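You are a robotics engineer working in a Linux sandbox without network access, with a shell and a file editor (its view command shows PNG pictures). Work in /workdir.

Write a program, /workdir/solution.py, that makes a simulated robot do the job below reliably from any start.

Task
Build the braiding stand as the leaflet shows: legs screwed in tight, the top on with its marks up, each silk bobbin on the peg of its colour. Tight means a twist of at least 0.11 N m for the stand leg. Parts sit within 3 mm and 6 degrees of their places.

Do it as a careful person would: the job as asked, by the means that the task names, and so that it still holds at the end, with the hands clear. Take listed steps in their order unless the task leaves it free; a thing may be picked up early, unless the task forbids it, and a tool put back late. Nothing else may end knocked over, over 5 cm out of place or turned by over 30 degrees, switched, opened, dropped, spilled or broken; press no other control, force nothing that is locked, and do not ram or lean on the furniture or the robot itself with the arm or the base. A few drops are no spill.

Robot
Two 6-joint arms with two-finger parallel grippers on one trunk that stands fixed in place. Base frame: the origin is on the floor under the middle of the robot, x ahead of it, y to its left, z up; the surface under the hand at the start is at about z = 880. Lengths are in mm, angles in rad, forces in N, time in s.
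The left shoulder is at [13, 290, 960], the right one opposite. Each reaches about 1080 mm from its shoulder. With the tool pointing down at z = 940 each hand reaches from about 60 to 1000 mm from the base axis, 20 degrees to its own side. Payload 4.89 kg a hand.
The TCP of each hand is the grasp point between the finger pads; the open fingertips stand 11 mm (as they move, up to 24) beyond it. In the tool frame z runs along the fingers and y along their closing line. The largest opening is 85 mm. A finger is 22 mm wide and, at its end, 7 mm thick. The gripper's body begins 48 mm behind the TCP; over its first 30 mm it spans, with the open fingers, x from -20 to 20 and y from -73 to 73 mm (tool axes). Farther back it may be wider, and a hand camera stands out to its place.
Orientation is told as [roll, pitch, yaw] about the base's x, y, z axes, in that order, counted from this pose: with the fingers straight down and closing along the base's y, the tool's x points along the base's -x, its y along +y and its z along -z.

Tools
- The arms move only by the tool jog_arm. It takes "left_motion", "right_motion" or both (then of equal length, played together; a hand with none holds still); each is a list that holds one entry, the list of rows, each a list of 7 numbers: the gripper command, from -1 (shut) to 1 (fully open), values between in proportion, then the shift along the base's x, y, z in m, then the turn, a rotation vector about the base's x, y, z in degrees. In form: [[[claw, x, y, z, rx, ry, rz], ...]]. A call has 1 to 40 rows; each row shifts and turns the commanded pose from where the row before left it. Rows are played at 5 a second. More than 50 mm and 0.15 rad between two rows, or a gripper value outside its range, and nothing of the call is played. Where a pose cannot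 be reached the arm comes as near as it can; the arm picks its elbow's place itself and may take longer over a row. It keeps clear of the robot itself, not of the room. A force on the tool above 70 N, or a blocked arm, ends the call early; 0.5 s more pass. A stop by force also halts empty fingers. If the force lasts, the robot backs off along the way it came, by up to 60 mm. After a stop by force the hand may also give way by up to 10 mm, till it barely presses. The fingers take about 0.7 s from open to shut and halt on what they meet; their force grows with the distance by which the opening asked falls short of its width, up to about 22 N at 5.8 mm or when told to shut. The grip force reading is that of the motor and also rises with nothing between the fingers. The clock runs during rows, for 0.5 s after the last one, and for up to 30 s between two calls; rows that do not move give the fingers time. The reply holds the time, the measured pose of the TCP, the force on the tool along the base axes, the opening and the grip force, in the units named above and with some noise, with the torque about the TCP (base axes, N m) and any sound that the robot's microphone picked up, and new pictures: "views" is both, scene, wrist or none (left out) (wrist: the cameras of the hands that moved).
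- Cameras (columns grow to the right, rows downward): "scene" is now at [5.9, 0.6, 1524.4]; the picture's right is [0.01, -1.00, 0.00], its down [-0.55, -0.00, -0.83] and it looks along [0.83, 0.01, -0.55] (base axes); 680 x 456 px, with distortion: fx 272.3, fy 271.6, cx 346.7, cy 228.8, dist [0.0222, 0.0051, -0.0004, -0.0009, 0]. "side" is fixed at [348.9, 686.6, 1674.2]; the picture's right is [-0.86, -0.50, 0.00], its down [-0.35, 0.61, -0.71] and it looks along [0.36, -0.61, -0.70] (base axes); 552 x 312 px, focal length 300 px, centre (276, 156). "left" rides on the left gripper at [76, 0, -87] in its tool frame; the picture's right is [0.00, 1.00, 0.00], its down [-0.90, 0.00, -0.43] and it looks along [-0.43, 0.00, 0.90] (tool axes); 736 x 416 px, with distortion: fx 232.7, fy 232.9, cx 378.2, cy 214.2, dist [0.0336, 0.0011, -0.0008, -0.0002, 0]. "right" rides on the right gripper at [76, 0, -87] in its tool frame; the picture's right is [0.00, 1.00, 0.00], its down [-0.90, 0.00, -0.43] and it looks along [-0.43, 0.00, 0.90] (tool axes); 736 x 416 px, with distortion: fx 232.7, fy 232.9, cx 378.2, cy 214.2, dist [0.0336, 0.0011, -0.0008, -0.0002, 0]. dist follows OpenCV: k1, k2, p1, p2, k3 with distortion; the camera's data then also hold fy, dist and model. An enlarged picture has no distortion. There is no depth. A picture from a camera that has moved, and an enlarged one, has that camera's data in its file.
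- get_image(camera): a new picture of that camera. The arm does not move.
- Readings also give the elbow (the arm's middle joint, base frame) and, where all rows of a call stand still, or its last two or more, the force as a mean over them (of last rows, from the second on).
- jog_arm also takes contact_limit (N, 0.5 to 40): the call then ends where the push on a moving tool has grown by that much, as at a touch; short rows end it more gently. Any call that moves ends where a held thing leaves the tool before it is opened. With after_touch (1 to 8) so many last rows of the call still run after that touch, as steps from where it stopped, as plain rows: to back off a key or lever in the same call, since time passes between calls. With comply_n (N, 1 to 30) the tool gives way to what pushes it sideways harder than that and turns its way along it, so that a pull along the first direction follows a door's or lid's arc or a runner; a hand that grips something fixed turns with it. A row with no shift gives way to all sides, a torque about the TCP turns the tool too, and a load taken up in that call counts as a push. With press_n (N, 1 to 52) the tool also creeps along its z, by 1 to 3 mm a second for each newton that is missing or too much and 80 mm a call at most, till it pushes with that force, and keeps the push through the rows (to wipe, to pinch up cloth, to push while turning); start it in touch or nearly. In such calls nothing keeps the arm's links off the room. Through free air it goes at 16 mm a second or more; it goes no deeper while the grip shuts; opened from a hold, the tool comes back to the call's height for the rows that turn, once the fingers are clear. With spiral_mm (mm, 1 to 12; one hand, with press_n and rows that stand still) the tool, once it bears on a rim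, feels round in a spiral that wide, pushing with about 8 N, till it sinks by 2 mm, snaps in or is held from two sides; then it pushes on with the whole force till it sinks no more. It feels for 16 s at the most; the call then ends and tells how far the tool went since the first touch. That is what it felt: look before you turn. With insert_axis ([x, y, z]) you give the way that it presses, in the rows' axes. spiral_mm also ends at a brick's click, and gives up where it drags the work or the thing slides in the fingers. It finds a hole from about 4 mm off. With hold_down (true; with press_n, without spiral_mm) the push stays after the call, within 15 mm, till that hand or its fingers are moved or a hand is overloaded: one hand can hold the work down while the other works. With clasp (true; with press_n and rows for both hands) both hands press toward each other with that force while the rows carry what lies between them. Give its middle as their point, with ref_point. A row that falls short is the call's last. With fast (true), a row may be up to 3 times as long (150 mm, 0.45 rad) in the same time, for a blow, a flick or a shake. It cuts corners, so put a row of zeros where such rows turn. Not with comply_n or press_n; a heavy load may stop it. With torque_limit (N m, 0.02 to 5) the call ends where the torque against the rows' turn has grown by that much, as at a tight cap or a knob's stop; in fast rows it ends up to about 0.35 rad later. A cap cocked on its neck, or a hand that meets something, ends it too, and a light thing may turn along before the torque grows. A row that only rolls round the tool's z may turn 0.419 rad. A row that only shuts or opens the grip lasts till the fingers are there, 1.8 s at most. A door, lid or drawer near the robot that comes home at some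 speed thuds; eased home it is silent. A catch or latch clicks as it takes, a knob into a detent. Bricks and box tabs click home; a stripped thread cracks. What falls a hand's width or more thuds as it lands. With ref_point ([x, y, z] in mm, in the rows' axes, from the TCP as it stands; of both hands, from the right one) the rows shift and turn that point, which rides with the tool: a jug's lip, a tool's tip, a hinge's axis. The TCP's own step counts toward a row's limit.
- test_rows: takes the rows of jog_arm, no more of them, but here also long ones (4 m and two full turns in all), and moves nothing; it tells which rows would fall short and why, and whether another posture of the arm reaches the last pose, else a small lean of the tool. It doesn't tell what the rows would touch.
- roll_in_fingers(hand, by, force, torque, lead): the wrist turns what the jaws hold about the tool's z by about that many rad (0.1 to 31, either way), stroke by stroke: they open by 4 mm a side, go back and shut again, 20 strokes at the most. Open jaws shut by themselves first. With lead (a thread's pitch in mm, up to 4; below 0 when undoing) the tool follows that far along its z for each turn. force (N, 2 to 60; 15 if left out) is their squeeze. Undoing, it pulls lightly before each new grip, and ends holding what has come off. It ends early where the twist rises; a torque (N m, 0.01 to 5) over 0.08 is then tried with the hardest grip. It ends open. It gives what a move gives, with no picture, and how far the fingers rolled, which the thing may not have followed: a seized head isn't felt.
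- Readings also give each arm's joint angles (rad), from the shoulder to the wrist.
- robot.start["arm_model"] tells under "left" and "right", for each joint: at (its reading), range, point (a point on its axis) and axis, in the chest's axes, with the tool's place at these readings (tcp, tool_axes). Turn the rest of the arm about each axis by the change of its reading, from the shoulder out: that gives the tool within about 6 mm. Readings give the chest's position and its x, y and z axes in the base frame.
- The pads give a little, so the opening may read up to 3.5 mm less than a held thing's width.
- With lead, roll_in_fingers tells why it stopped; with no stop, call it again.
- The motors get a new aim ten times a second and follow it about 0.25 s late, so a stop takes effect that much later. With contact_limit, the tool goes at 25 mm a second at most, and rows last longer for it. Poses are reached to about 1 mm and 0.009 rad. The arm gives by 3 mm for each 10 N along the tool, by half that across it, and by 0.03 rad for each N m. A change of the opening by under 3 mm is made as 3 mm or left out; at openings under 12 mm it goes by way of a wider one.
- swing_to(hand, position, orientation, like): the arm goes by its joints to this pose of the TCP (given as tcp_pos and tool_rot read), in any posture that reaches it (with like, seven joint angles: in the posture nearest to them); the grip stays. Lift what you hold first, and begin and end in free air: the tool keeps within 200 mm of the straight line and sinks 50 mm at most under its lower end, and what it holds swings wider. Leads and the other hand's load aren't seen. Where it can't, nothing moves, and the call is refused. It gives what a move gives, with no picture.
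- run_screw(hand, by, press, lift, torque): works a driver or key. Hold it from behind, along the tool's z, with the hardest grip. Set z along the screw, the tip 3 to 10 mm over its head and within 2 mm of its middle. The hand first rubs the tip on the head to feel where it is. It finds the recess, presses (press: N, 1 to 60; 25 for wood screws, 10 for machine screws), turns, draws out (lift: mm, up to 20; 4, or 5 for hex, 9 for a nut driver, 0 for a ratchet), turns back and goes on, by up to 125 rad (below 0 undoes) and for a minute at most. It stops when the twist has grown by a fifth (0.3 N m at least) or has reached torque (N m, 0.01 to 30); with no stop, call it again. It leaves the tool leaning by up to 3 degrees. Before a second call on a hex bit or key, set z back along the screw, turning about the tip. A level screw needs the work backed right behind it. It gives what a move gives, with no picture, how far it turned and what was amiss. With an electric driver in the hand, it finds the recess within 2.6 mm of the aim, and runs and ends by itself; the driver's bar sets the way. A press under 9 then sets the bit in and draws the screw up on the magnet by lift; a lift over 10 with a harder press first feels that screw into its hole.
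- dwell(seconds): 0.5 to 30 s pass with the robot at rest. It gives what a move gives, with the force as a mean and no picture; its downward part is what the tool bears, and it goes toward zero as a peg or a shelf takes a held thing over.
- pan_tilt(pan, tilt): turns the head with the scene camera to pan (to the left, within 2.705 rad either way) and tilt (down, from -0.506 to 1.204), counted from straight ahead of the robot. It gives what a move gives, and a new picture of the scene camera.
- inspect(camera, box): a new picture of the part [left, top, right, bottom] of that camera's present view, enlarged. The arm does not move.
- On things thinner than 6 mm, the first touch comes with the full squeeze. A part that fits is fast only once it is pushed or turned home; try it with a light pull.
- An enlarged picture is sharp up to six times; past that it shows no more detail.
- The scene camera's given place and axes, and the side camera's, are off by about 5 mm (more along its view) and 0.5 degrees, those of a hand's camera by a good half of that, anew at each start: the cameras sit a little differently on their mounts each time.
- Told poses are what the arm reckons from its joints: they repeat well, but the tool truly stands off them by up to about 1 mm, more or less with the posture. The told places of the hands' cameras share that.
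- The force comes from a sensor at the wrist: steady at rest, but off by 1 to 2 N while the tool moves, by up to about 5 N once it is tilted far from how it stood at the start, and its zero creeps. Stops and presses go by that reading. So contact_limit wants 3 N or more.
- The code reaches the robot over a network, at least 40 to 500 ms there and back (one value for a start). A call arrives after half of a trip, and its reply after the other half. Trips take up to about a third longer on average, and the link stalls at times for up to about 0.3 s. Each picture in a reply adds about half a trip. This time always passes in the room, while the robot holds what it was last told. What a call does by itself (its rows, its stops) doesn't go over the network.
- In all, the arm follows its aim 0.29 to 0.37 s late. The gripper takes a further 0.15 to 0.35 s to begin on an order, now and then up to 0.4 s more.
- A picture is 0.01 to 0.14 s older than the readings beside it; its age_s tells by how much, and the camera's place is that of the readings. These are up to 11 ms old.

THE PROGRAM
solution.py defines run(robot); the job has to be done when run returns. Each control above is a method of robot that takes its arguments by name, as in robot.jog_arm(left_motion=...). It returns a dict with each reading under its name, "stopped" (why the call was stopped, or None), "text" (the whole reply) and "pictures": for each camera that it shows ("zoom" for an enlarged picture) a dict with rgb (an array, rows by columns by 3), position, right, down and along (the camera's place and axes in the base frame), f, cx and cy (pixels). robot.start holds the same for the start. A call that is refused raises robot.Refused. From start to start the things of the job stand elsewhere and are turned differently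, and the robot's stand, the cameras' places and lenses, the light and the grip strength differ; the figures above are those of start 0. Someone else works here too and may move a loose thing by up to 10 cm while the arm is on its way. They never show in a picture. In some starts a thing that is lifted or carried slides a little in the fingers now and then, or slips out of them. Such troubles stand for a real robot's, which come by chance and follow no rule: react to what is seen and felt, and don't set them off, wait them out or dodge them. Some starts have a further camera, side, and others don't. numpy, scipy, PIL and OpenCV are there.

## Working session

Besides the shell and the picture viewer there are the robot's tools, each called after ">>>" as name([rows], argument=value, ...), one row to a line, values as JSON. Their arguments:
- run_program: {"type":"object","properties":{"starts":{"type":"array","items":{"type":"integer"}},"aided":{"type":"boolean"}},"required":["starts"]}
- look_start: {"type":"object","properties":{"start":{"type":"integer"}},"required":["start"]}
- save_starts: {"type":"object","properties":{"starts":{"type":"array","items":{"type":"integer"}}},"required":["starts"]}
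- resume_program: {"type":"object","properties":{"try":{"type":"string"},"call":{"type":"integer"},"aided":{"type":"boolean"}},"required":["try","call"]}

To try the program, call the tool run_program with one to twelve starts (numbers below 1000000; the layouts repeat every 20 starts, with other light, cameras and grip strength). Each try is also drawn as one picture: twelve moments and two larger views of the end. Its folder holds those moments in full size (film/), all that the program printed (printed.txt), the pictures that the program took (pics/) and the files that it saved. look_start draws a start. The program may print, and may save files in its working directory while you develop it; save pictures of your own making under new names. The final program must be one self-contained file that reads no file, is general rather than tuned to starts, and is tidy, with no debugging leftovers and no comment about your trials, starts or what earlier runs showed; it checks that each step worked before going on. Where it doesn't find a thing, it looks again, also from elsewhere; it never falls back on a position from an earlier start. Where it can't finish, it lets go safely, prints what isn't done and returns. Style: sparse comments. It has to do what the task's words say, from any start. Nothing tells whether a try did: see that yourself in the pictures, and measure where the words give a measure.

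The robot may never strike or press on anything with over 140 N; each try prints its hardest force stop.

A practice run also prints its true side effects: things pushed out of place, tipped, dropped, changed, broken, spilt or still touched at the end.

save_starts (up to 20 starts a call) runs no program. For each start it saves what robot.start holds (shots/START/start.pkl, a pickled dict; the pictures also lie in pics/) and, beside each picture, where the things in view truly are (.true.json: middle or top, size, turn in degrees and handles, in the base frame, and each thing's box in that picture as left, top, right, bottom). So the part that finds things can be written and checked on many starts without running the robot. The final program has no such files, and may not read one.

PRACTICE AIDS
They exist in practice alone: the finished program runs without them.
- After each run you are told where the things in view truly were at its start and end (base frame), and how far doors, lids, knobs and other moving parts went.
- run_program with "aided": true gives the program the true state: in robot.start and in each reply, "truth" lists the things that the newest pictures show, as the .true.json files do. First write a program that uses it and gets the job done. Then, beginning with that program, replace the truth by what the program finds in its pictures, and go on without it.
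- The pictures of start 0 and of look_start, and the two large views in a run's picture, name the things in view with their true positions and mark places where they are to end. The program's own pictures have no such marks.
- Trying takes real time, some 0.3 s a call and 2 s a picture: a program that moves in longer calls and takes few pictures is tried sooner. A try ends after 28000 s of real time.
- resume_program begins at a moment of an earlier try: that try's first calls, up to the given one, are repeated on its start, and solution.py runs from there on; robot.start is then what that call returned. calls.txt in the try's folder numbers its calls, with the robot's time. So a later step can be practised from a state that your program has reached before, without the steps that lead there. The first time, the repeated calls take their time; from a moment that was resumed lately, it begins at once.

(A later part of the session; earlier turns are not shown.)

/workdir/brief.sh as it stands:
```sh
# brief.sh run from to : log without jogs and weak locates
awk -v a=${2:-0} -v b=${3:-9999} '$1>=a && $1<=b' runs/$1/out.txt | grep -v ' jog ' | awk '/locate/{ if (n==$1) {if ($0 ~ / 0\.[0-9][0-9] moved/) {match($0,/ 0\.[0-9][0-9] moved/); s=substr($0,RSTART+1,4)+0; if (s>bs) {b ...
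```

```bash
cd /workdir; sh brief.sh 012_start110 60 180 | head -120
```

```text
 60 164.6 INJECTED DROP at row 7 of 15
 63 173.3 NOTE the leg slipped out of the fingers
 63 173.3 RETREAT
 64 175.4 FIND leg
 65 175.4 locate leg 0.93 moved 12.5 [714. 57.2 913.7] tilt 79.9 yaw 157.2 ERR [ 2. 0.2 -6.3] (tilt 78 yaw -89.0)
 65 175.4 CONFIRM leg
 70 191.3 locate leg 0.92 moved 6.1 [711.7 56.7 919.3] tilt 78.5 yaw 157.8 ERR [-0.3 -0.3 -0.7] (tilt 78 yaw -89.0)
 70 191.3 found leg [711.7 56.7 919.3] tilt 78.5 yaw 157.9 ERR [-0.3 -0.3 -0.7] (tilt 78 yaw -89.0)
 70 191.3 found leg [711.7 56.7 919.3] tilt 78.5 yaw 157.9 ERR [-0.3 -0.3 -0.7] (tilt 78 yaw -89.0)
 70 191.3 FIT_LEG [-37. 37. 0.]
 70 191.3 TAKE leg
 70 191.3 PICK leg
 71 197.4 SIGHT left leg
 72 197.4 locate leg 0.95 moved 0.5 [711.6 56.8 918.8] tilt 78.4 yaw 157.9 ERR [-0.4 -0.2 -1.2] (tilt 78 yaw -89.0)
 74 203.1 locate leg 0.94 moved 0.2 [711.5 56.9 918.9] tilt 78.3 yaw 157.9 ERR [-0.5 -0.1 -1.1] (tilt 78 yaw -89.0)
 75 206.0 picked left lean 11 grip [-49.33 -0.14 16.03]
 76 207.9 SIGHT_LOAD left
 77 207.9 locate leg 0.93 moved 0.3 [711.5 56.7 955.2] tilt 77.9 yaw 158.4 ERR [-0.5 -0.3 -0.8] (tilt 78 yaw -89.0)
 77 207.9 grip [-49.38 0.13 15.88] [ 1. 0. -0.01]
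 77 207.9 SET_DOWN left board
 78 213.5 SIGHT_LOAD left
 79 213.5 locate leg 0.94 moved 0.1 [714.9 33.1 938.5] tilt 90.0 yaw -24.9 ERR [-1.1 1.1 -0.5] (tilt 90 yaw 0.0)
 79 213.5 grip [-49.38 0.07 15.82] [ 1. 0. -0.]
 80 213.5 locate board 0.19 moved 9.5 [679.7 64.8 891.7] tilt 0.0 yaw 0.1
 81 218.7 LET_GO left leg
 83 222.6 TAKE leg
 83 222.6 PICK leg
 85 232.0 SIGHT right leg
 86 232.0 locate leg 0.89 moved 25.2 [690.8 31. 903.6] tilt 89.8 yaw -96.0 ERR [-0.2 0. -0.4] (tilt 90 yaw -180.0)
 86 232.0 NOTE no hand can take the leg where it is
 86 232.0 RETREAT
 87 234.9 FIT_LEG [-37. 37. 0.]
 87 234.9 NOTE no hand can bring the leg to its place
 87 234.9 RETREAT
 88 237.7 FIT_LEG [-37. 37. 0.]
 88 237.7 TAKE leg
 88 237.7 PICK leg
 89 240.6 SIGHT right leg
 90 240.6 locate leg 0.67 moved 0.7 [ 770.3 -244.7 987.2] tilt 0.3 yaw 0.1 ERR [ 0.3 0.3 -0.8] (tilt 0 yaw -90.0)
 92 246.4 locate leg 0.81 moved 0.7 [ 770. -244.2 987.5] tilt 0.4 yaw 0.1 ERR [ 0. 0.8 -0.5] (tilt 0 yaw -90.0)
 93 249.4 picked right lean 0 grip [ 0.36 0.5 124.38]
 94 251.4 SIGHT_LOAD right
 95 251.4 locate leg 0.70 moved 0.8 [ 770.4 -244.4 1023.5] tilt 0.0 yaw 0.1 ERR [ 0.4 0.6 -0.5] (tilt 0 yaw -90.0)
 95 251.4 grip [ 0.27 0.33 124.16] [-0. -0. -1.]
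 95 251.4 SET_DOWN right base
 96 256.3 SIGHT_LOAD right
 97 256.3 locate leg 0.88 moved 0.2 [ 565.2 102.1 1034.7] tilt 0.0 yaw 30.0 ERR [ 0.2 0.1 -1.3] (tilt 0 yaw -60.0)
 97 256.3 grip [ 0.42 0.36 124.11] [-0. -0. -1.]
 98 256.3 SIGHT_BASE
 98 256.3 locate base 0.85 moved 0.6 [602.8 65. 916.5] tilt 0.0 yaw -0.0 ERR [ 0.8 -0. -0.5] (tilt 0 yaw -90.0)
 99 261.5 SCREW right leg [-37. 37. 0.]
 116 320.8 LET_GO right leg
 120 324.7 SIGHT_BASE
 120 324.7 locate base 0.90 moved 1.2 [603.3 63.9 916.7] tilt 0.0 yaw -0.0 ERR [ 0.3 -0.1 -0.3] (tilt 0 yaw -90.0)
 120 324.7 FIT_LEG [ 37. -37. 0.]
 120 324.7 TAKE leg
 120 324.7 PICK leg
 121 330.3 SIGHT right leg
 122 330.3 locate leg 0.76 moved 0.7 [ 770.3 -304.9 987.5] tilt 0.1 yaw 0.1 ERR [ 0.3 0.1 -0.5] (tilt 0 yaw -90.0)
 124 336.2 locate leg 0.81 moved 0.2 [ 770.4 -305.1 987.6] tilt 0.2 yaw 0.1 ERR [ 0.4 -0.1 -0.4] (tilt 0 yaw -90.0)
 125 339.2 picked right lean 0 grip [ -0.71 0.93 124.96]
 126 341.1 SIGHT_LOAD right
 127 341.1 locate leg 0.81 moved 0.6 [ 770.3 -304.8 1023.3] tilt 0.0 yaw 0.0 ERR [ 0.3 0.2 -0.7] (tilt 0 yaw -90.0)
 127 341.1 grip [ -0.18 0.41 124.82] [ 0. -0. -1.]
 127 341.1 SET_DOWN right base
 128 341.1 INJECTED DROP at row 6 of 17
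 131 349.2 NOTE the leg slipped out of the fingers
 131 349.2 RETREAT
 133 353.4 FIND leg
 134 353.4 locate leg 0.73 moved 24.4 [ 671.6 -131.3 922.1] tilt 87.8 yaw 100.8 ERR [ 2.6 -12.3 4.1] (tilt 79 yaw -171.0)
 136 360.6 locate leg 0.77 moved 15.1 [ 665.2 -110.2 921.6] tilt 77.7 yaw 113.6 ERR [-3.8 8.8 3.6] (tilt 79 yaw -171.0)
 136 360.6 CONFIRM leg
 140 370.7 locate leg 0.89 moved 10.8 [ 669.9 -119.1 917.8] tilt 79.6 yaw 115.1 ERR [ 0.9 -0.1 -0.2] (tilt 79 yaw -171.0)
 140 370.7 found leg [ 669.9 -119.1 917.8] tilt 79.6 yaw 115.1 ERR [ 0.9 -0.1 -0.2] (tilt 79 yaw -171.0)
 140 370.7 found leg [ 669.9 -119.1 917.8] tilt 79.6 yaw 115.1 ERR [ 0.9 -0.1 -0.2] (tilt 79 yaw -171.0)
 140 370.7 FIT_LEG [ 37. -37. 0.]
 140 370.7 TAKE leg
 140 370.7 PICK leg
 141 375.6 SIGHT right leg
 142 375.6 locate leg 0.92 moved 0.3 [ 669.8 -119.4 918. ] tilt 79.5 yaw 115.0 ERR [ 0.8 -0.4 0. ] (tilt 79 yaw -171.0)
 144 381.1 locate leg 0.89 moved 0.7 [ 669.5 -119.1 917.4] tilt 79.7 yaw 115.2 ERR [ 0.5 -0.1 -0.6] (tilt 79 yaw -171.0)
 145 384.1 picked right lean 24 grip [99.95 0.17 89.06]
 146 386.0 SIGHT_LOAD right
 147 386.0 locate leg 0.89 moved 0.5 [ 669.3 -119. 953. ] tilt 79.8 yaw 107.5 ERR [ 0.3 -0. -1. ] (tilt 79 yaw -172.0)
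 147 386.0 grip [99.99 -0.21 89.02] [-0.82 0. -0.57]
 147 386.0 SET_DOWN right base
 148 390.7 SIGHT_LOAD right
 149 390.7 locate leg 0.86 moved 0.2 [ 639.8 26.7 1035. ] tilt 0.0 yaw 90.6 ERR [-0.2 0.7 0. ] (tilt 0 yaw 149.0)
 149 390.7 grip [99.92 -0.06 88.89] [-0.83 0. -0.56]
 150 390.7 SIGHT_BASE
 150 390.7 locate base 0.77 moved 1.1 [602.9 64.7 916. ] tilt 0.0 yaw -0.1 ERR [-0.1 0.7 -1. ] (tilt 0 yaw -90.0)
 151 395.8 LET_GO right leg
 153 399.6 PICK leg
 154 402.6 SIGHT right leg
 155 402.6 locate leg 0.88 moved 1.4 [640.7 26.3 998.5] tilt 0.0 yaw 89.5 ERR [ 0.7 0.3 -0.5] (tilt 0 yaw 148.0)
 157 408.4 locate leg 0.90 moved 0.6 [640.2 26.6 998.5] tilt 0.0 yaw 89.5 ERR [ 0.2 0.6 -0.5] (tilt 0 yaw 148.0)
 158 411.5 picked right lean 0 grip [ -0.37 0.42 125.56]
 158 411.5 SCREW right leg [ 37. -37. 0.]
 175 470.8 LET_GO right leg
 179 474.7 SIGHT_BASE
 179 474.7 locate base 0.87 moved 1.3 [603.7 63.6 916.2] tilt 0.0 yaw -0.0 ERR [ 0.7 -0.4 -0.8] (tilt 0 yaw -90.0)
 179 474.7 FIT_LEG [-37. -37. 0.]
 179 474.7 NOTE no hand can bring the leg to its place
 179 474.7 RETREAT
 179 474.7 FIT_LEG [-37. -37. 0.]
 179 474.7 NOTE no hand can bring the leg to its place
 179 474.7 RETREAT
 179 474.7 FIT_LEG [-37. -37. 0.]
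 179 474.7 NOTE no hand can bring the leg to its place
 179 474.7 RETREAT
 179 474.7 FIT_LEG [-37. -37. 0.]
 179 474.7 NOTE no hand can bring the leg to its place
 179 474.7 RETREAT
 179 474.7 FIT_LEG [-37. -37. 0.]
 179 474.7 NOTE no hand can bring the leg to its place
 179 474.7 RETREAT
 179 474.7 FIT_LEG [-37. -37. 0.]
 179 474.7 NOTE no hand can bring the leg to its place
 179 474.7 RETREAT
 179 474.7 FIT_LEG [-37. -37. 0.]
```

```bash
cd /workdir; W=200 sh show.sh 012_start103 160 232 | grep -v locate | cut -c1-220; cat show.sh
```

```text
 160  379.8    grip [ -1.76 -46.27   6.34] [-0.  0. -1.]
 161  383.3     jog l 12 [ 564.6  111.1 1091.1] q0.04 F [0.1 0.1 4. ] Tz -0.02 w 54.3  
 161  383.3   LET_GO left top
 162  385.4     jog l 2 [ 564.6  111.1 1091.2] q0.04 F [ 1.  -0.3  0.3] Tz -0.01 w 72.3  
 163  386.6     jog l 2 [ 564.6  111.1 1126.8] q0.04 F [ 0.4  0.  -0.6] Tz -0.03 w 72.3  
 163  386.6   SIGHT left top
 164  386.6 FIT red bobbin
 164  386.6   TAKE red bobbin
 164  386.6   PICK red bobbin
 165  392.6     jog l 22 [667.8  84.5 976.1] q2.75 F [ 1.8 -2.5 -1.9] Tz -0.02 w 54.3  
 165  392.6   SIGHT left red bobbin
 167  396.2     jog l 13 [665.7  84.7 924.7] q2.75 F [ 1.1 -2.5 -1.4] Tz -0.03 w 54.3  
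 169  398.0     jog l 2 [665.7  84.6 924.8] q2.75 F [ 0.8 -2.8 -1.2] Tz -0.03 w 36.0  
 169  398.0    picked left lean 22 grip [ 0.93 -1.58 12.73]
 170  399.8     jog l 5 [665.2  84.8 972.6] q2.75 F [ 1.4 -2.9 -2.1] Tz -0.04 w 0.0 stopped in row 5 (left hand): the held thing left the tool; the commanded pose is now the  
 171  401.4 NOTE the red bobbin slipped out of the fingers
 171  401.4   RETREAT
 172  403.1     jog l 2 [665.3  84.8 972.4] q2.75 F [ 1.5 -2.7 -2.3] Tz -0.03 w 44.4  
 173  404.6     jog l 4 [ 665.6   84.8 1022.4] q2.75 F [ 1.4 -2.9 -2.2] Tz -0.03 w 44.4  
 173  404.6   FIND red bobbin
 174  404.6    found red bobbin [661.2  83.5 913. ] tilt 0.1 yaw -0.0 ERR [1.2 0.5 1. ] (tilt 0 yaw -17.0)
 174  404.6 FIT red bobbin
 174  404.6   TAKE red bobbin
 174  404.6   PICK red bobbin
 175  407.6     jog l 3 [663.6  80.3 975.3] q2.76 F [ 1.2 -2.7 -1.3] Tz -0.04 w 54.3  
 175  407.6   SIGHT left red bobbin
 177  411.1     jog l 13 [662.7  78.9 925.2] q2.75 F [ 1.3 -2.3 -1.5] Tz 0.0 w 54.3  
 179  413.1     jog l 2 [662.7  78.9 925.4] q2.75 F [ 0.8 -2.4  1.1] Tz -0.01 w 35.1  
 179  413.1    picked left lean 22 grip [ 0.65 -1.82 13.46]
 180  414.8     jog l 5 [662.3  79.  973. ] q2.75 F [ 1.5 -2.4 -2.5] Tz -0.01 w 35.1  
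 180  414.8   SIGHT_LOAD left
 181  414.8    grip [ 0.06  0.39 13.57] [-0.38 -0.   -0.93]
 181  414.8   SET_DOWN left base
 182  414.8 INJECTED DROP at row 8 of 27
 183  418.5     jog l 12 [ 648.6  283.5 1061.1] q1.34 F [ 0.7 -1.  -0.7] Tz 0.01 w 51.3  ['heard: thud']
 184  420.2     jog l 2 [ 648.6  283.4 1061.1] q1.34 F [ 0.6 -1.  -1. ] Tz 0.01 w 0.0  
 185  421.8 NOTE the red bobbin slipped out of the fingers
 185  421.8   RETREAT
 186  423.5     jog l 2 [ 648.6  283.4 1061.1] q1.34 F [ 0.5 -1.  -0.8] Tz 0.01 w 44.1  
 187  425.0     jog l 4 [ 648.8  283.2 1111.6] q1.34 F [ 0.4 -1.1 -1. ] Tz 0.0 w 44.1  
 187  425.0   FIND red bobbin
 189  429.0     jog l 11 [ 329.6  519.7 1200.3] q-0.84 F [ 0.4 -0.1 -0.5] Tz 0.0 w 44.1  
 190  429.0    found red bobbin [660.2 201.5 913.4] tilt 0.0 yaw 0.0 ERR [0.2 0.5 1.4] (tilt 0 yaw -34.0)
 190  429.0 FIT red bobbin
 190  429.0   TAKE red bobbin
 190  429.0   PICK red bobbin
 191  433.5     jog l 12 [656.5 204.1 976. ] q-0.72 F [-0.4  2.6  1.7] Tz -0.1 w 54.0  
 191  433.5   SIGHT left red bobbin
 193  437.0     jog l 13 [657.4 204.6 925.1] q-0.71 F [0.  1.6 1.4] Tz -0.08 w 54.0  
 195  439.1     jog l 2 [657.3 204.7 925.2] q-0.71 F [0.  2.  1.7] Tz -0.09 w 35.7  
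 195  439.1    picked left lean 22 grip [ 1.43  0.07 12.81]
 196  440.8     jog l 5 [657.  204.3 973.6] q-0.71 F [-0.1  1.7  0.1] Tz -0.09 w 35.7  
 196  440.8   SIGHT_LOAD left
 197  440.8    grip [ 0.64  0.39 12.78] [-0.38 -0.01 -0.93]
 197  440.8   SET_DOWN left base
 198  440.8 INJECTED DROP at row 0 of 7
 199  442.6     jog l 4 [ 571.3  190.1 1006. ] q-0.68 F [0.1 2.1 1.5] Tz -0.1 w 51.6  
 200  444.9     jog l 2 [ 571.5  190.1 1006.3] q-0.68 F [0.1 2.  1.4] Tz -0.1 w 0.0  
 201  446.5 NOTE the red bobbin slipped out of the fingers
 201  446.5   RETREAT
 202  448.2     jog l 2 [ 571.5  190.1 1006.3] q-0.68 F [-0.2  2.1  1.5] Tz -0.1 w 44.7  
 203  449.7     jog l 4 [ 571.3  190.  1056.6] q-0.68 F [-0.1  2.   0.8] Tz -0.1 w 44.7  
 203  449.7   FIND red bobbin
 204  449.7   CONFIRM red bobbin
 205  453.9     jog l 7 [ 681.4  170.1 1070.9] q-0.56 F [ 0.7 -0.8 -0.6] Tz 0.02 w 44.7  
 207  457.5     jog l 9 [ 638.6  265.  1074.8] q-1.75 F [1.2 1.5 0.7] Tz -0.1 w 44.7  
 208  457.5    found red bobbin [638.4 214.  909. ] tilt 90.2 yaw -139.8 ERR [ 0.4  0.  -0. ] (tilt 90 yaw -43.0)
 208  457.5    found red bobbin [638.4 214.  909. ] tilt 90.2 yaw -139.8 ERR [ 0.4  0.  -0. ] (tilt 90 yaw -43.0)
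 208  457.5 FIT red bobbin
 208  457.5   TAKE red bobbin
 208  457.5   PICK red bobbin
 209  463.2     jog l 20 [645.9 220.7 968.5] q0.43 F [ 3.6 -1.1 -0.9] Tz -0.37 w 54.9  
 209  463.2   SIGHT left red bobbin
 211  466.9     jog l 13 [645.7 223.  917.2] q0.43 F [ 4.1 -1.3 -0.7] Tz -0.44 w 54.9  
 213  468.9     jog l 2 [645.7 223.  917.3] q0.43 F [ 3.9 -1.3 -0.4] Tz -0.44 w 36.0  
 213  468.9    picked left lean 57 grip [-0.93 -0.58 13.13]
 214  470.4     jog l 5 [646.2 222.8 965.4] q0.43 F [ 3.8 -1.5 -1.2] Tz -0.43 w 0.0 stopped in row 5 (left hand): the held thing left the tool; the commanded pose is now the  
 215  472.0 NOTE the red bobbin slipped out of the fingers
 215  472.0   RETREAT
 216  473.7     jog l 2 [646.1 222.8 965.4] q0.43 F [ 3.9 -1.7 -1.4] Tz -0.46 w 44.4  
 217  475.2     jog l 4 [ 645.9  222.9 1015.3] q0.43 F [ 3.9 -1.7 -1.3] Tz -0.47 w 44.4  
 217  475.2   FIND red bobbin
 218  475.2   CONFIRM red bobbin
 219  480.0     jog l 14 [ 588.8  230.  1074.2] q-0.32 F [-0.9  1.8  1.7] Tz -0.12 w 44.4  
 221  483.2     jog l 12 [ 638.   309.2 1052.9] q-2.03 F [1.5 1.7 1.1] Tz -0.16 w 44.4  
 222  483.2    found red bobbin [637.3 211.2 909. ] tilt 90.2 yaw -123.3 ERR [ 0.3  1.2 -0. ] (tilt 90 yaw -44.0)
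 222  483.2    found red bobbin [637.3 211.2 909. ] tilt 90.2 yaw -123.3 ERR [ 0.3  1.2 -0. ] (tilt 90 yaw -44.0)
 222  483.2 FIT red bobbin
 222  483.2   TAKE red bobbin
 222  483.2   PICK red bobbin
 223  489.1     jog l 20 [644.2 216.7 969. ] q0.42 F [ 3.9 -1.5 -1. ] Tz -0.43 w 54.3  
 223  489.1   SIGHT left red bobbin
 225  492.7     jog l 13 [645.1 220.2 918.1] q0.43 F [ 3.9 -1.4 -0.5] Tz -0.41 w 54.3  
 227  494.7     jog l 2 [645.1 220.2 918.2] q0.43 F [ 4.1 -1.6 -0.3] Tz -0.45 w 36.0  
 227  494.7    picked left lean 57 grip [-1.   -0.37 14.13]
 228  496.4     jog l 5 [644.5 220.  966. ] q0.43 F [ 3.7 -1.4 -2. ] Tz -0.39 w 36.0  
 228  496.4   SIGHT_LOAD left
 229  496.4    grip [-1.07  0.37 14.79] [-0.55 -0.01 -0.84]
 229  496.4   SET_DOWN left base
 230  500.7     jog l 16 [506.7 171.  996. ] q-0.01 F [-0.7  2.1  1.4] Tz -0.19 w 36.0  
 230  500.7   SIGHT_LOAD left
 231  500.7    grip [-1.19  0.41 14.95] [-0.55 -0.01 -0.84]
 232  500.7   SIGHT_BASE
# show.sh run from to : log without search noise
awk -v a=${2:-0} -v b=${3:-9999} '$1>=a && $1<=b' runs/$1/out.txt | cut -c1-${W:-170}
```

```bash
cd /workdir; for r in runs/011_*; do echo $r $(grep -c 'slipped' $r/out.txt) $(grep 'NOTE' $r/out.txt | cut -c13-60 | sort | uniq -c | tr '\n' ';'); done; for r in runs/010_*; do echo $r $(grep 'NOTE' $r/out.txt | cut -c13-60 | sort | uniq -c | tr '\n' ';'); done
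```

```text
runs/011_start1 0
runs/011_start13 0
runs/011_start16 0
runs/011_start17 0
runs/011_start18 0
runs/011_start19 0
runs/011_start2 0
runs/011_start3 1 1 NOTE the red bobbin slipped out of the fingers;
runs/011_start4 0
runs/011_start6 0
runs/011_start7 0
runs/011_start9 1 2 NOTE no hand can bring the top to its place; 1 NOTE the left hand fell short: stopped in row 2 ; 1 NOTE the left hand fell short: stopped in row 7 ; 1 NOTE the top slipped out of the fingers;
runs/010_start0 3 NOTE no hand can bring the top to its place;
runs/010_start12 3 NOTE no hand can bring the top to its place;
runs/010_start2 2 NOTE no hand can bring the top to its place; 1 NOTE the leg has moved;
runs/010_start5 1 NOTE the yellow bobbin slipped out of the finger;
```

```bash
cd /workdir; cat sim.py; (timeout 560 python3 sim2.py 0 80 0 1 2 3 > v/s2_legs.txt &) ; timeout 560 python3 sim2.py 100 180 5 6 7 8 > v/s2_bob.txt; sleep 5; grep -c ok v/s2_legs.txt v/s2_bob.txt; grep FAIL v/s2_legs.txt v/s2_bob.txt
```

```text
# offline planning test: a fake robot that teleports, truth instead of vision
from main import *
import pickle,json,glob,time,sys
np.set_printoptions(precision=2,suppress=True,linewidth=200)
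class Fake:
    class Refused(Exception): pass
    def __init__(s,n):
        s.start=pickle.load(open(f'shots/{n}/start.pkl','rb'));s.r=dict(s.start);s.rows=0
    def jog_arm(s,contact_limit=None,torque_limit=None,**kw):
        (k,rows),=kw.items();n=k[:-7];r=s.r
        t=np.array(r[n+'_tcp_pos']);R=Rotation.from_euler('xyz',r[n+'_tool_rot']).as_matrix();r['stopped']=None
        assert 1<=len(rows[0])<=40
        for w in rows[0]:
            w=np.array(w);rv=np.radians(w[4:]);assert length(w[1:4])<=.05 and (length(rv)<=.15 or length(rv)<.419 and abs(unit(rv)@R[:,2])>.9999),w
            t=t+w[1:4]*1000;R=turn(rv)@R;s.rows+=1
        r[n+'_tcp_pos']=t;r[n+'_tool_rot']=Rotation.from_matrix(R).as_euler('xyz');r[n+'_grip_width']=(w[0]+1)*42.5 or s.w
        r[n+'_torque']=[0,0,0]
        if torque_limit and s.leg.screwed>20: r['stopped']='torque';r[n+'_torque']=[0,0,.2]
        return r
class J(Job):
    def survey(s):
        for h in s.hands: s.park(h)
        T=json.load(open(glob.glob(f'shots/{s.n}/pics/*scene.true.json')[0]));T=T['things'] if isinstance(T,dict) else T
        l=max([t for t in T if t['name']=='stand leg'],key=lambda x:x['centre'][1])['centre'];B=np.array([l[0]-168,l[1]+190,916.]);d=s.shift(B)
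        B=B+d;s.base.pose=Pose(B);s.board.pose=Pose(B+[68,0,-24]);s.leaflet.pose=Pose(B+[232,-143,-36])
        for leg,sl in zip(s.legs,Board.slots): leg.pose=s.board.pose@Pose(sl)
        t=[t for t in T if t['name']=='round stand top'][0];s.top.pose=level(t['centre']+Z*9+d,np.radians(t['yaw']))
        bs=[t for t in T if t['name']=='silk bobbin'];s.rng.shuffle(bs)
        for b,t in zip(s.bobbins,bs): b.pose=level(t['centre']+d) if t['tilt']<45 else level(t['centre']+d,np.radians(t['yaw']-90))@Pose(0,turn(Y*np.pi/2))
        s.out=[]
    def sight(s,*a): pass
    sight_base=sight_load=sight
    def refit(s,part,*a,**k):
        if isinstance(part,Leg) and part.screwed>20: part.pose=part.pose+Z*(916-part.pose.t[2])
        return True
    def sight_legs(s,*a): return True
    def review(s): pass
    def best_grasp(s,part,*a,**k):
        r=Job.best_grasp(s,part,*a,**k)
        if r: s.robot.w=r[1].width;s.robot.leg=part
        return r
    def pick(s,part,*a):
        s.t0=time.time();h=Job.pick(s,part,*a);s.out.append('%s%s%d/%d'%(part.name[0].upper(),h.name[0],np.degrees(np.arccos(min(1,-h.pose.axis[2]))),part.grasp.opening));return h
    def set_down(s,h,host,seats):
        r=Job.set_down(s,h,host,seats);s.out.append(('>%d '%np.degrees(np.arccos(min(1,-h.pose.axis[2])))) if host is s.base else '>board ');return r
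    def note(s,t): s.out.append('[%s]'%t)
def lower(self,goal,force,beyond=0,up=Z):
    self.slide(goal);return 0
Hand.lower=lower;Hand.look=lambda *a:None
def go(n,seed=0,shift=lambda B:np.zeros(3),cls=J):
    j=cls(Fake(n));j.n=n;j.rng=np.random.default_rng(seed);j.shift=shift;t0=time.time()
    j.build()
    if not all(p.done for p in j.loose): j.out.append('FAILED')
    print(n,''.join(j.out),j.robot.rows,'%.0fs'%(time.time()-t0),flush=True);return j
if __name__=='__main__':
    for n in map(int,sys.argv[1:]): go(n,n)
v/s2_legs.txt:77
v/s2_bob.txt:66
v/s2_legs.txt:8 48 0 FAIL {leg [189. -70.  -9.] t88 a-48}Lr21/44>board [no free way for the right hand][no free way for the right hand][no free way for the right hand][no free  3s
v/s2_legs.txt:16 56 0 FAIL {leg [ 218. -163.  -12.] t90 a85}[no hand can bring the leg to its place][no hand can bring the leg to its place][no hand can bring the leg to its pla 8s
v/s2_legs.txt:15 75 3 FAIL {leg [ 125. -228.  -12.] t90 a-89}[no hand can bring the leg to its place][no hand can bring the leg to its place][no hand can bring the leg to its pl 4s
v/s2_bob.txt:2 122 7 FAIL {blu [ 7. 30. 17.] t90 a-81}[no hand can bring the blue bobbin to its place][no hand can bring the blue bobbin to its place][no hand can bring the blu 33s
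v/s2_bob.txt:6 126 7 FAIL {red [ 1. 12. 19.] t0 a0}[no hand can bring the red bobbin to its place][no hand can bring the red bobbin to its place][no hand can bring the red bobb 117s
v/s2_bob.txt:3 143 8 FAIL {red [-10. 113.  17.] t90 a140}[no hand can bring the red bobbin to its place][no hand can bring the red bobbin to its place][no hand can bring the re 22s
```

```bash
cd /workdir; grep -h -B4 'held thing left' runs/0*/out.txt | grep 'jog\|picked\|SET_DOWN' | cut -c1-130 | tail -60; grep -l 'held thing left' runs/0*/out.txt
```

```text
 229  495.5     jog r 13 [784.  -28.2 924.8] q-0.76 F [ 0.4 -0.3 -1.3] Tz 0.08 w 54.4  
 231  498.1     jog r 2 [783.9 -28.1 925.1] q-0.76 F [ 0.5  0.1 -1.1] Tz 0.07 w 34.4  
 231  498.1    picked right lean 22 grip [ 0.72  0.46 12.37]
 232  500.2     jog r 5 [783.9 -28.4 972.5] q-0.76 F [ 0.7 -0.4 -1.5] Tz 0.1 w 8.5 stopped in row 5 (right hand): the held thing l
 171  435.3   SET_DOWN left base
 172  440.6     jog l 27 [ 592.8  281.1 1049.9] q0.63 F [-0.4  0.2  0.1] Tz 0.01 w 0.0 stopped in row 17 (left hand): the held thi
 156  402.2   SET_DOWN left base
 157  406.1     jog l 13 [ 681.3  136.8 1093.7] q-0.73 F [-0.6  0.3  0.2] Tz -0.01 w 0.0 stopped in row 10 (left hand): the held t
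 293  654.7     jog r 13 [ 784.9 -115.6  924.1] q-0.88 F [ 1.1 -0.6 -0.1] Tz 0.1 w 54.0  
 295  657.4     jog r 2 [ 784.8 -115.6  924.2] q-0.88 F [ 0.9 -0.7  0. ] Tz 0.08 w 34.4  
 295  657.4    picked right lean 22 grip [ 0.02  0.2  13.19]
 296  659.1     jog r 5 [ 784.2 -115.6  971.5] q-0.88 F [ 1.2 -0.5 -0.7] Tz 0.06 w 20.7 stopped in row 5 (right hand): the held th
 266  595.7   SET_DOWN left base
 267  600.3     jog l 27 [ 840.   214.9 1073.2] q-0.08 F [ 0.6 -1.5  0.7] Tz 0.09 w 0.0 stopped in row 10 (left hand): the held th
 167  396.2     jog l 13 [665.7  84.7 924.7] q2.75 F [ 1.1 -2.5 -1.4] Tz -0.03 w 54.3  
 169  398.0     jog l 2 [665.7  84.6 924.8] q2.75 F [ 0.8 -2.8 -1.2] Tz -0.03 w 36.0  
 169  398.0    picked left lean 22 grip [ 0.93 -1.58 12.73]
 170  399.8     jog l 5 [665.2  84.8 972.6] q2.75 F [ 1.4 -2.9 -2.1] Tz -0.04 w 0.0 stopped in row 5 (left hand): the held thing l
 211  466.9     jog l 13 [645.7 223.  917.2] q0.43 F [ 4.1 -1.3 -0.7] Tz -0.44 w 54.9  
 213  468.9     jog l 2 [645.7 223.  917.3] q0.43 F [ 3.9 -1.3 -0.4] Tz -0.44 w 36.0  
 213  468.9    picked left lean 57 grip [-0.93 -0.58 13.13]
 214  470.4     jog l 5 [646.2 222.8 965.4] q0.43 F [ 3.8 -1.5 -1.2] Tz -0.43 w 0.0 stopped in row 5 (left hand): the held thing l
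  78  191.8   SET_DOWN left base
  79  194.2     jog l 14 [ 547.7  181.9 1071.9] q0.90 F [ 2.2  0.5 -0.1] Tz -0.19 w 0.0 stopped in row 6 (left hand): the held thi
 257  594.3   SET_DOWN right base
 258  597.3     jog r 19 [536.7 -83.6 998.8] q0.50 F [-0.5  0.1 -0.1] Tz -0.03 w 0.0 stopped in row 6 (right hand): the held thing
 286  654.8     jog l 13 [321.5 -50.1 905.4] q-1.20 F [1.3 1.4 0.6] Tz -0.04 w 53.6  
 288  657.5     jog l 2 [321.5 -50.1 905.5] q-1.20 F [1.3 1.2 0.7] Tz -0.04 w 36.0  
 288  657.5    picked left lean 57 grip [-0.89 -2.2  13.09]
 289  659.1     jog l 5 [321.2 -49.9 953.4] q-1.21 F [ 0.4  1.7 -0.1] Tz -0.13 w 12.1 stopped in row 5 (left hand): the held thing
runs/009_start12/out.txt
runs/010_start5/out.txt
runs/011_start3/out.txt
runs/011_start9/out.txt
runs/012_start100/out.txt
runs/012_start102/out.txt
runs/012_start103/out.txt
runs/012_start109/out.txt
```

```bash
cd /workdir; sh brief.sh 012_start100 29 60; W=200 sh show.sh 012_start100 40 60 | grep jog
```

```text
 29 67.6 INJECTED DROP at row 6 of 9
 32 74.7 NOTE the leg slipped out of the fingers
 32 74.7 RETREAT
 34 78.1 FIND leg
 35 78.1 locate leg 0.70 moved 44.2 [688.3 103.1 895.3] tilt 47.9 yaw -179.8 ERR [-20.7 18.1 -24.7] (tilt 78 yaw 68.0)
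 37 84.6 locate leg 0.59 moved 20.6 [ 475.1 -102.9 943. ] tilt 40.0 yaw 179.8 ERR [-233.9 -187.9 23. ] (tilt 78 yaw 68.0)
 38 84.6 locate leg 0.56 moved 5.3 [ 795. -178.5 923.8] tilt 63.4 yaw 135.1 ERR [ 25. 56.5 -64.2] (tilt 0 yaw -90.0)
 39 84.6 locate leg 0.78 moved 4.4 [720. 84.5 911.6] tilt 79.3 yaw 155.2 ERR [11. -0.5 -8.4] (tilt 78 yaw 68.0)
 39 84.6 CONFIRM leg
 43 99.2 locate leg 0.85 moved 12.2 [709.2 84.8 919.7] tilt 78.2 yaw 156.1 ERR [ 0.2 -0.2 -0.3] (tilt 78 yaw 68.0)
 43 99.2 found leg [709.2 84.8 919.7] tilt 78.2 yaw 156.1 ERR [ 0.2 -0.2 -0.3] (tilt 78 yaw 68.0)
 43 99.2 found leg [709.2 84.8 919.7] tilt 78.2 yaw 156.1 ERR [ 0.2 -0.2 -0.3] (tilt 78 yaw 68.0)
 43 99.2 FIT_LEG [37. 37. 0.]
 43 99.2 TAKE leg
 43 99.2 PICK leg
 44 104.4 SIGHT left leg
 45 104.4 locate leg 0.87 moved 0.5 [709.4 85. 920.2] tilt 77.9 yaw 156.2 ERR [ 0.4 -0. 0.2] (tilt 78 yaw 68.0)
 47 109.3 locate leg 0.43 moved 6.5 [706.6 82.8 925.6] tilt 75.3 yaw 157.2 ERR [-2.4 -2.2 5.6] (tilt 78 yaw 68.0)
 47 109.3 NOTE the leg has moved
 47 109.3 RETREAT
 48 111.3 FIT_LEG [37. 37. 0.]
 48 111.3 TAKE leg
 48 111.3 PICK leg
 49 112.5 SIGHT left leg
 50 112.5 locate leg 0.87 moved 0.1 [709.5 85. 920.1] tilt 77.9 yaw 156.2 ERR [ 0.5 -0. 0.1] (tilt 78 yaw 68.0)
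 52 117.3 locate leg 0.42 moved 0.3 [709.7 85. 920.3] tilt 77.8 yaw 156.2 ERR [0.7 0. 0.3] (tilt 78 yaw 68.0)
 52 117.3 NOTE the leg has moved
 52 117.3 RETREAT
 53 119.4 FIT_LEG [37. 37. 0.]
 53 119.4 TAKE leg
 53 119.4 PICK leg
 55 126.7 SIGHT right leg
 56 126.7 locate leg 0.73 moved 1.0 [ 770.2 -234.8 987.4] tilt 0.1 yaw 0.0 ERR [ 0.2 0.2 -0.6] (tilt 0 yaw -90.0)
 58 132.0 locate leg 0.72 moved 0.3 [ 770.4 -234.6 987.5] tilt 0.2 yaw 0.0 ERR [ 0.4 0.4 -0.5] (tilt 0 yaw -90.0)
 59 134.3 picked right lean 0 grip [ -0.11 -0.06 125.27]
 60 135.9 SIGHT_LOAD right
  40   94.3     jog l 14 [ 724.7   81.8 1085.2] q-0.92 F [-0.9  0.3  0. ] Tz 0.0 w 85.1  
  42   99.2     jog l 19 [ 727.7   86.2 1085.2] q1.51 F [ 0.1 -0.1  0. ] Tz 0.0 w 85.1  
  44  104.4     jog l 14 [ 654.2  102.9 1021.8] q-0.03 F [0.4 0.7 1.3] Tz -0.11 w 44.8  
  46  109.3     jog l 18 [656.5 102.7 943.3] q-0.04 F [-0.3  0.5  2.8] Tz -0.08 w 44.8  
  48  111.3     jog l 4 [656.  102.7 993.2] q-0.04 F [-0.6  0.1  2. ] Tz -0.04 w 44.8  
  49  112.5     jog l 1 [ 655.7  102.7 1021.9] q-0.03 F [-0.1  0.9  1.3] Tz -0.13 w 44.8  
  51  117.3     jog l 18 [656.4 102.4 943.7] q-0.03 F [-0.6  0.9  2.6] Tz -0.1 w 44.8  
  53  119.4     jog l 4 [655.9 102.4 993.8] q-0.03 F [-0.2  0.6  2.4] Tz -0.1 w 44.8  
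  54  123.0     jog l 13 [ 329.7  519.3 1200. ] q-0.85 F [-0.3  0.6 -0.1] Tz -0.02 w 44.8  
  55  126.7     jog r 13 [ 770.4 -235.1 1113.4] q-0.97 F [0.1 0.2 0. ] Tz 0.01 w 44.0  
  57  132.0     jog r 19 [ 770.4 -235.  1034.8] q-0.97 F [0.2 0.2 0. ] Tz 0.02 w 44.0  
  59  134.3     jog r 2 [ 770.4 -235.  1034.8] q-0.97 F [-0.1  0.2  0.7] Tz 0.01 w 24.1  
  60  135.9     jog r 4 [ 770.  -235.  1071.1] q-0.97 F [-0.1 -0.1 -0.7] Tz 0.01 w 24.1  
```

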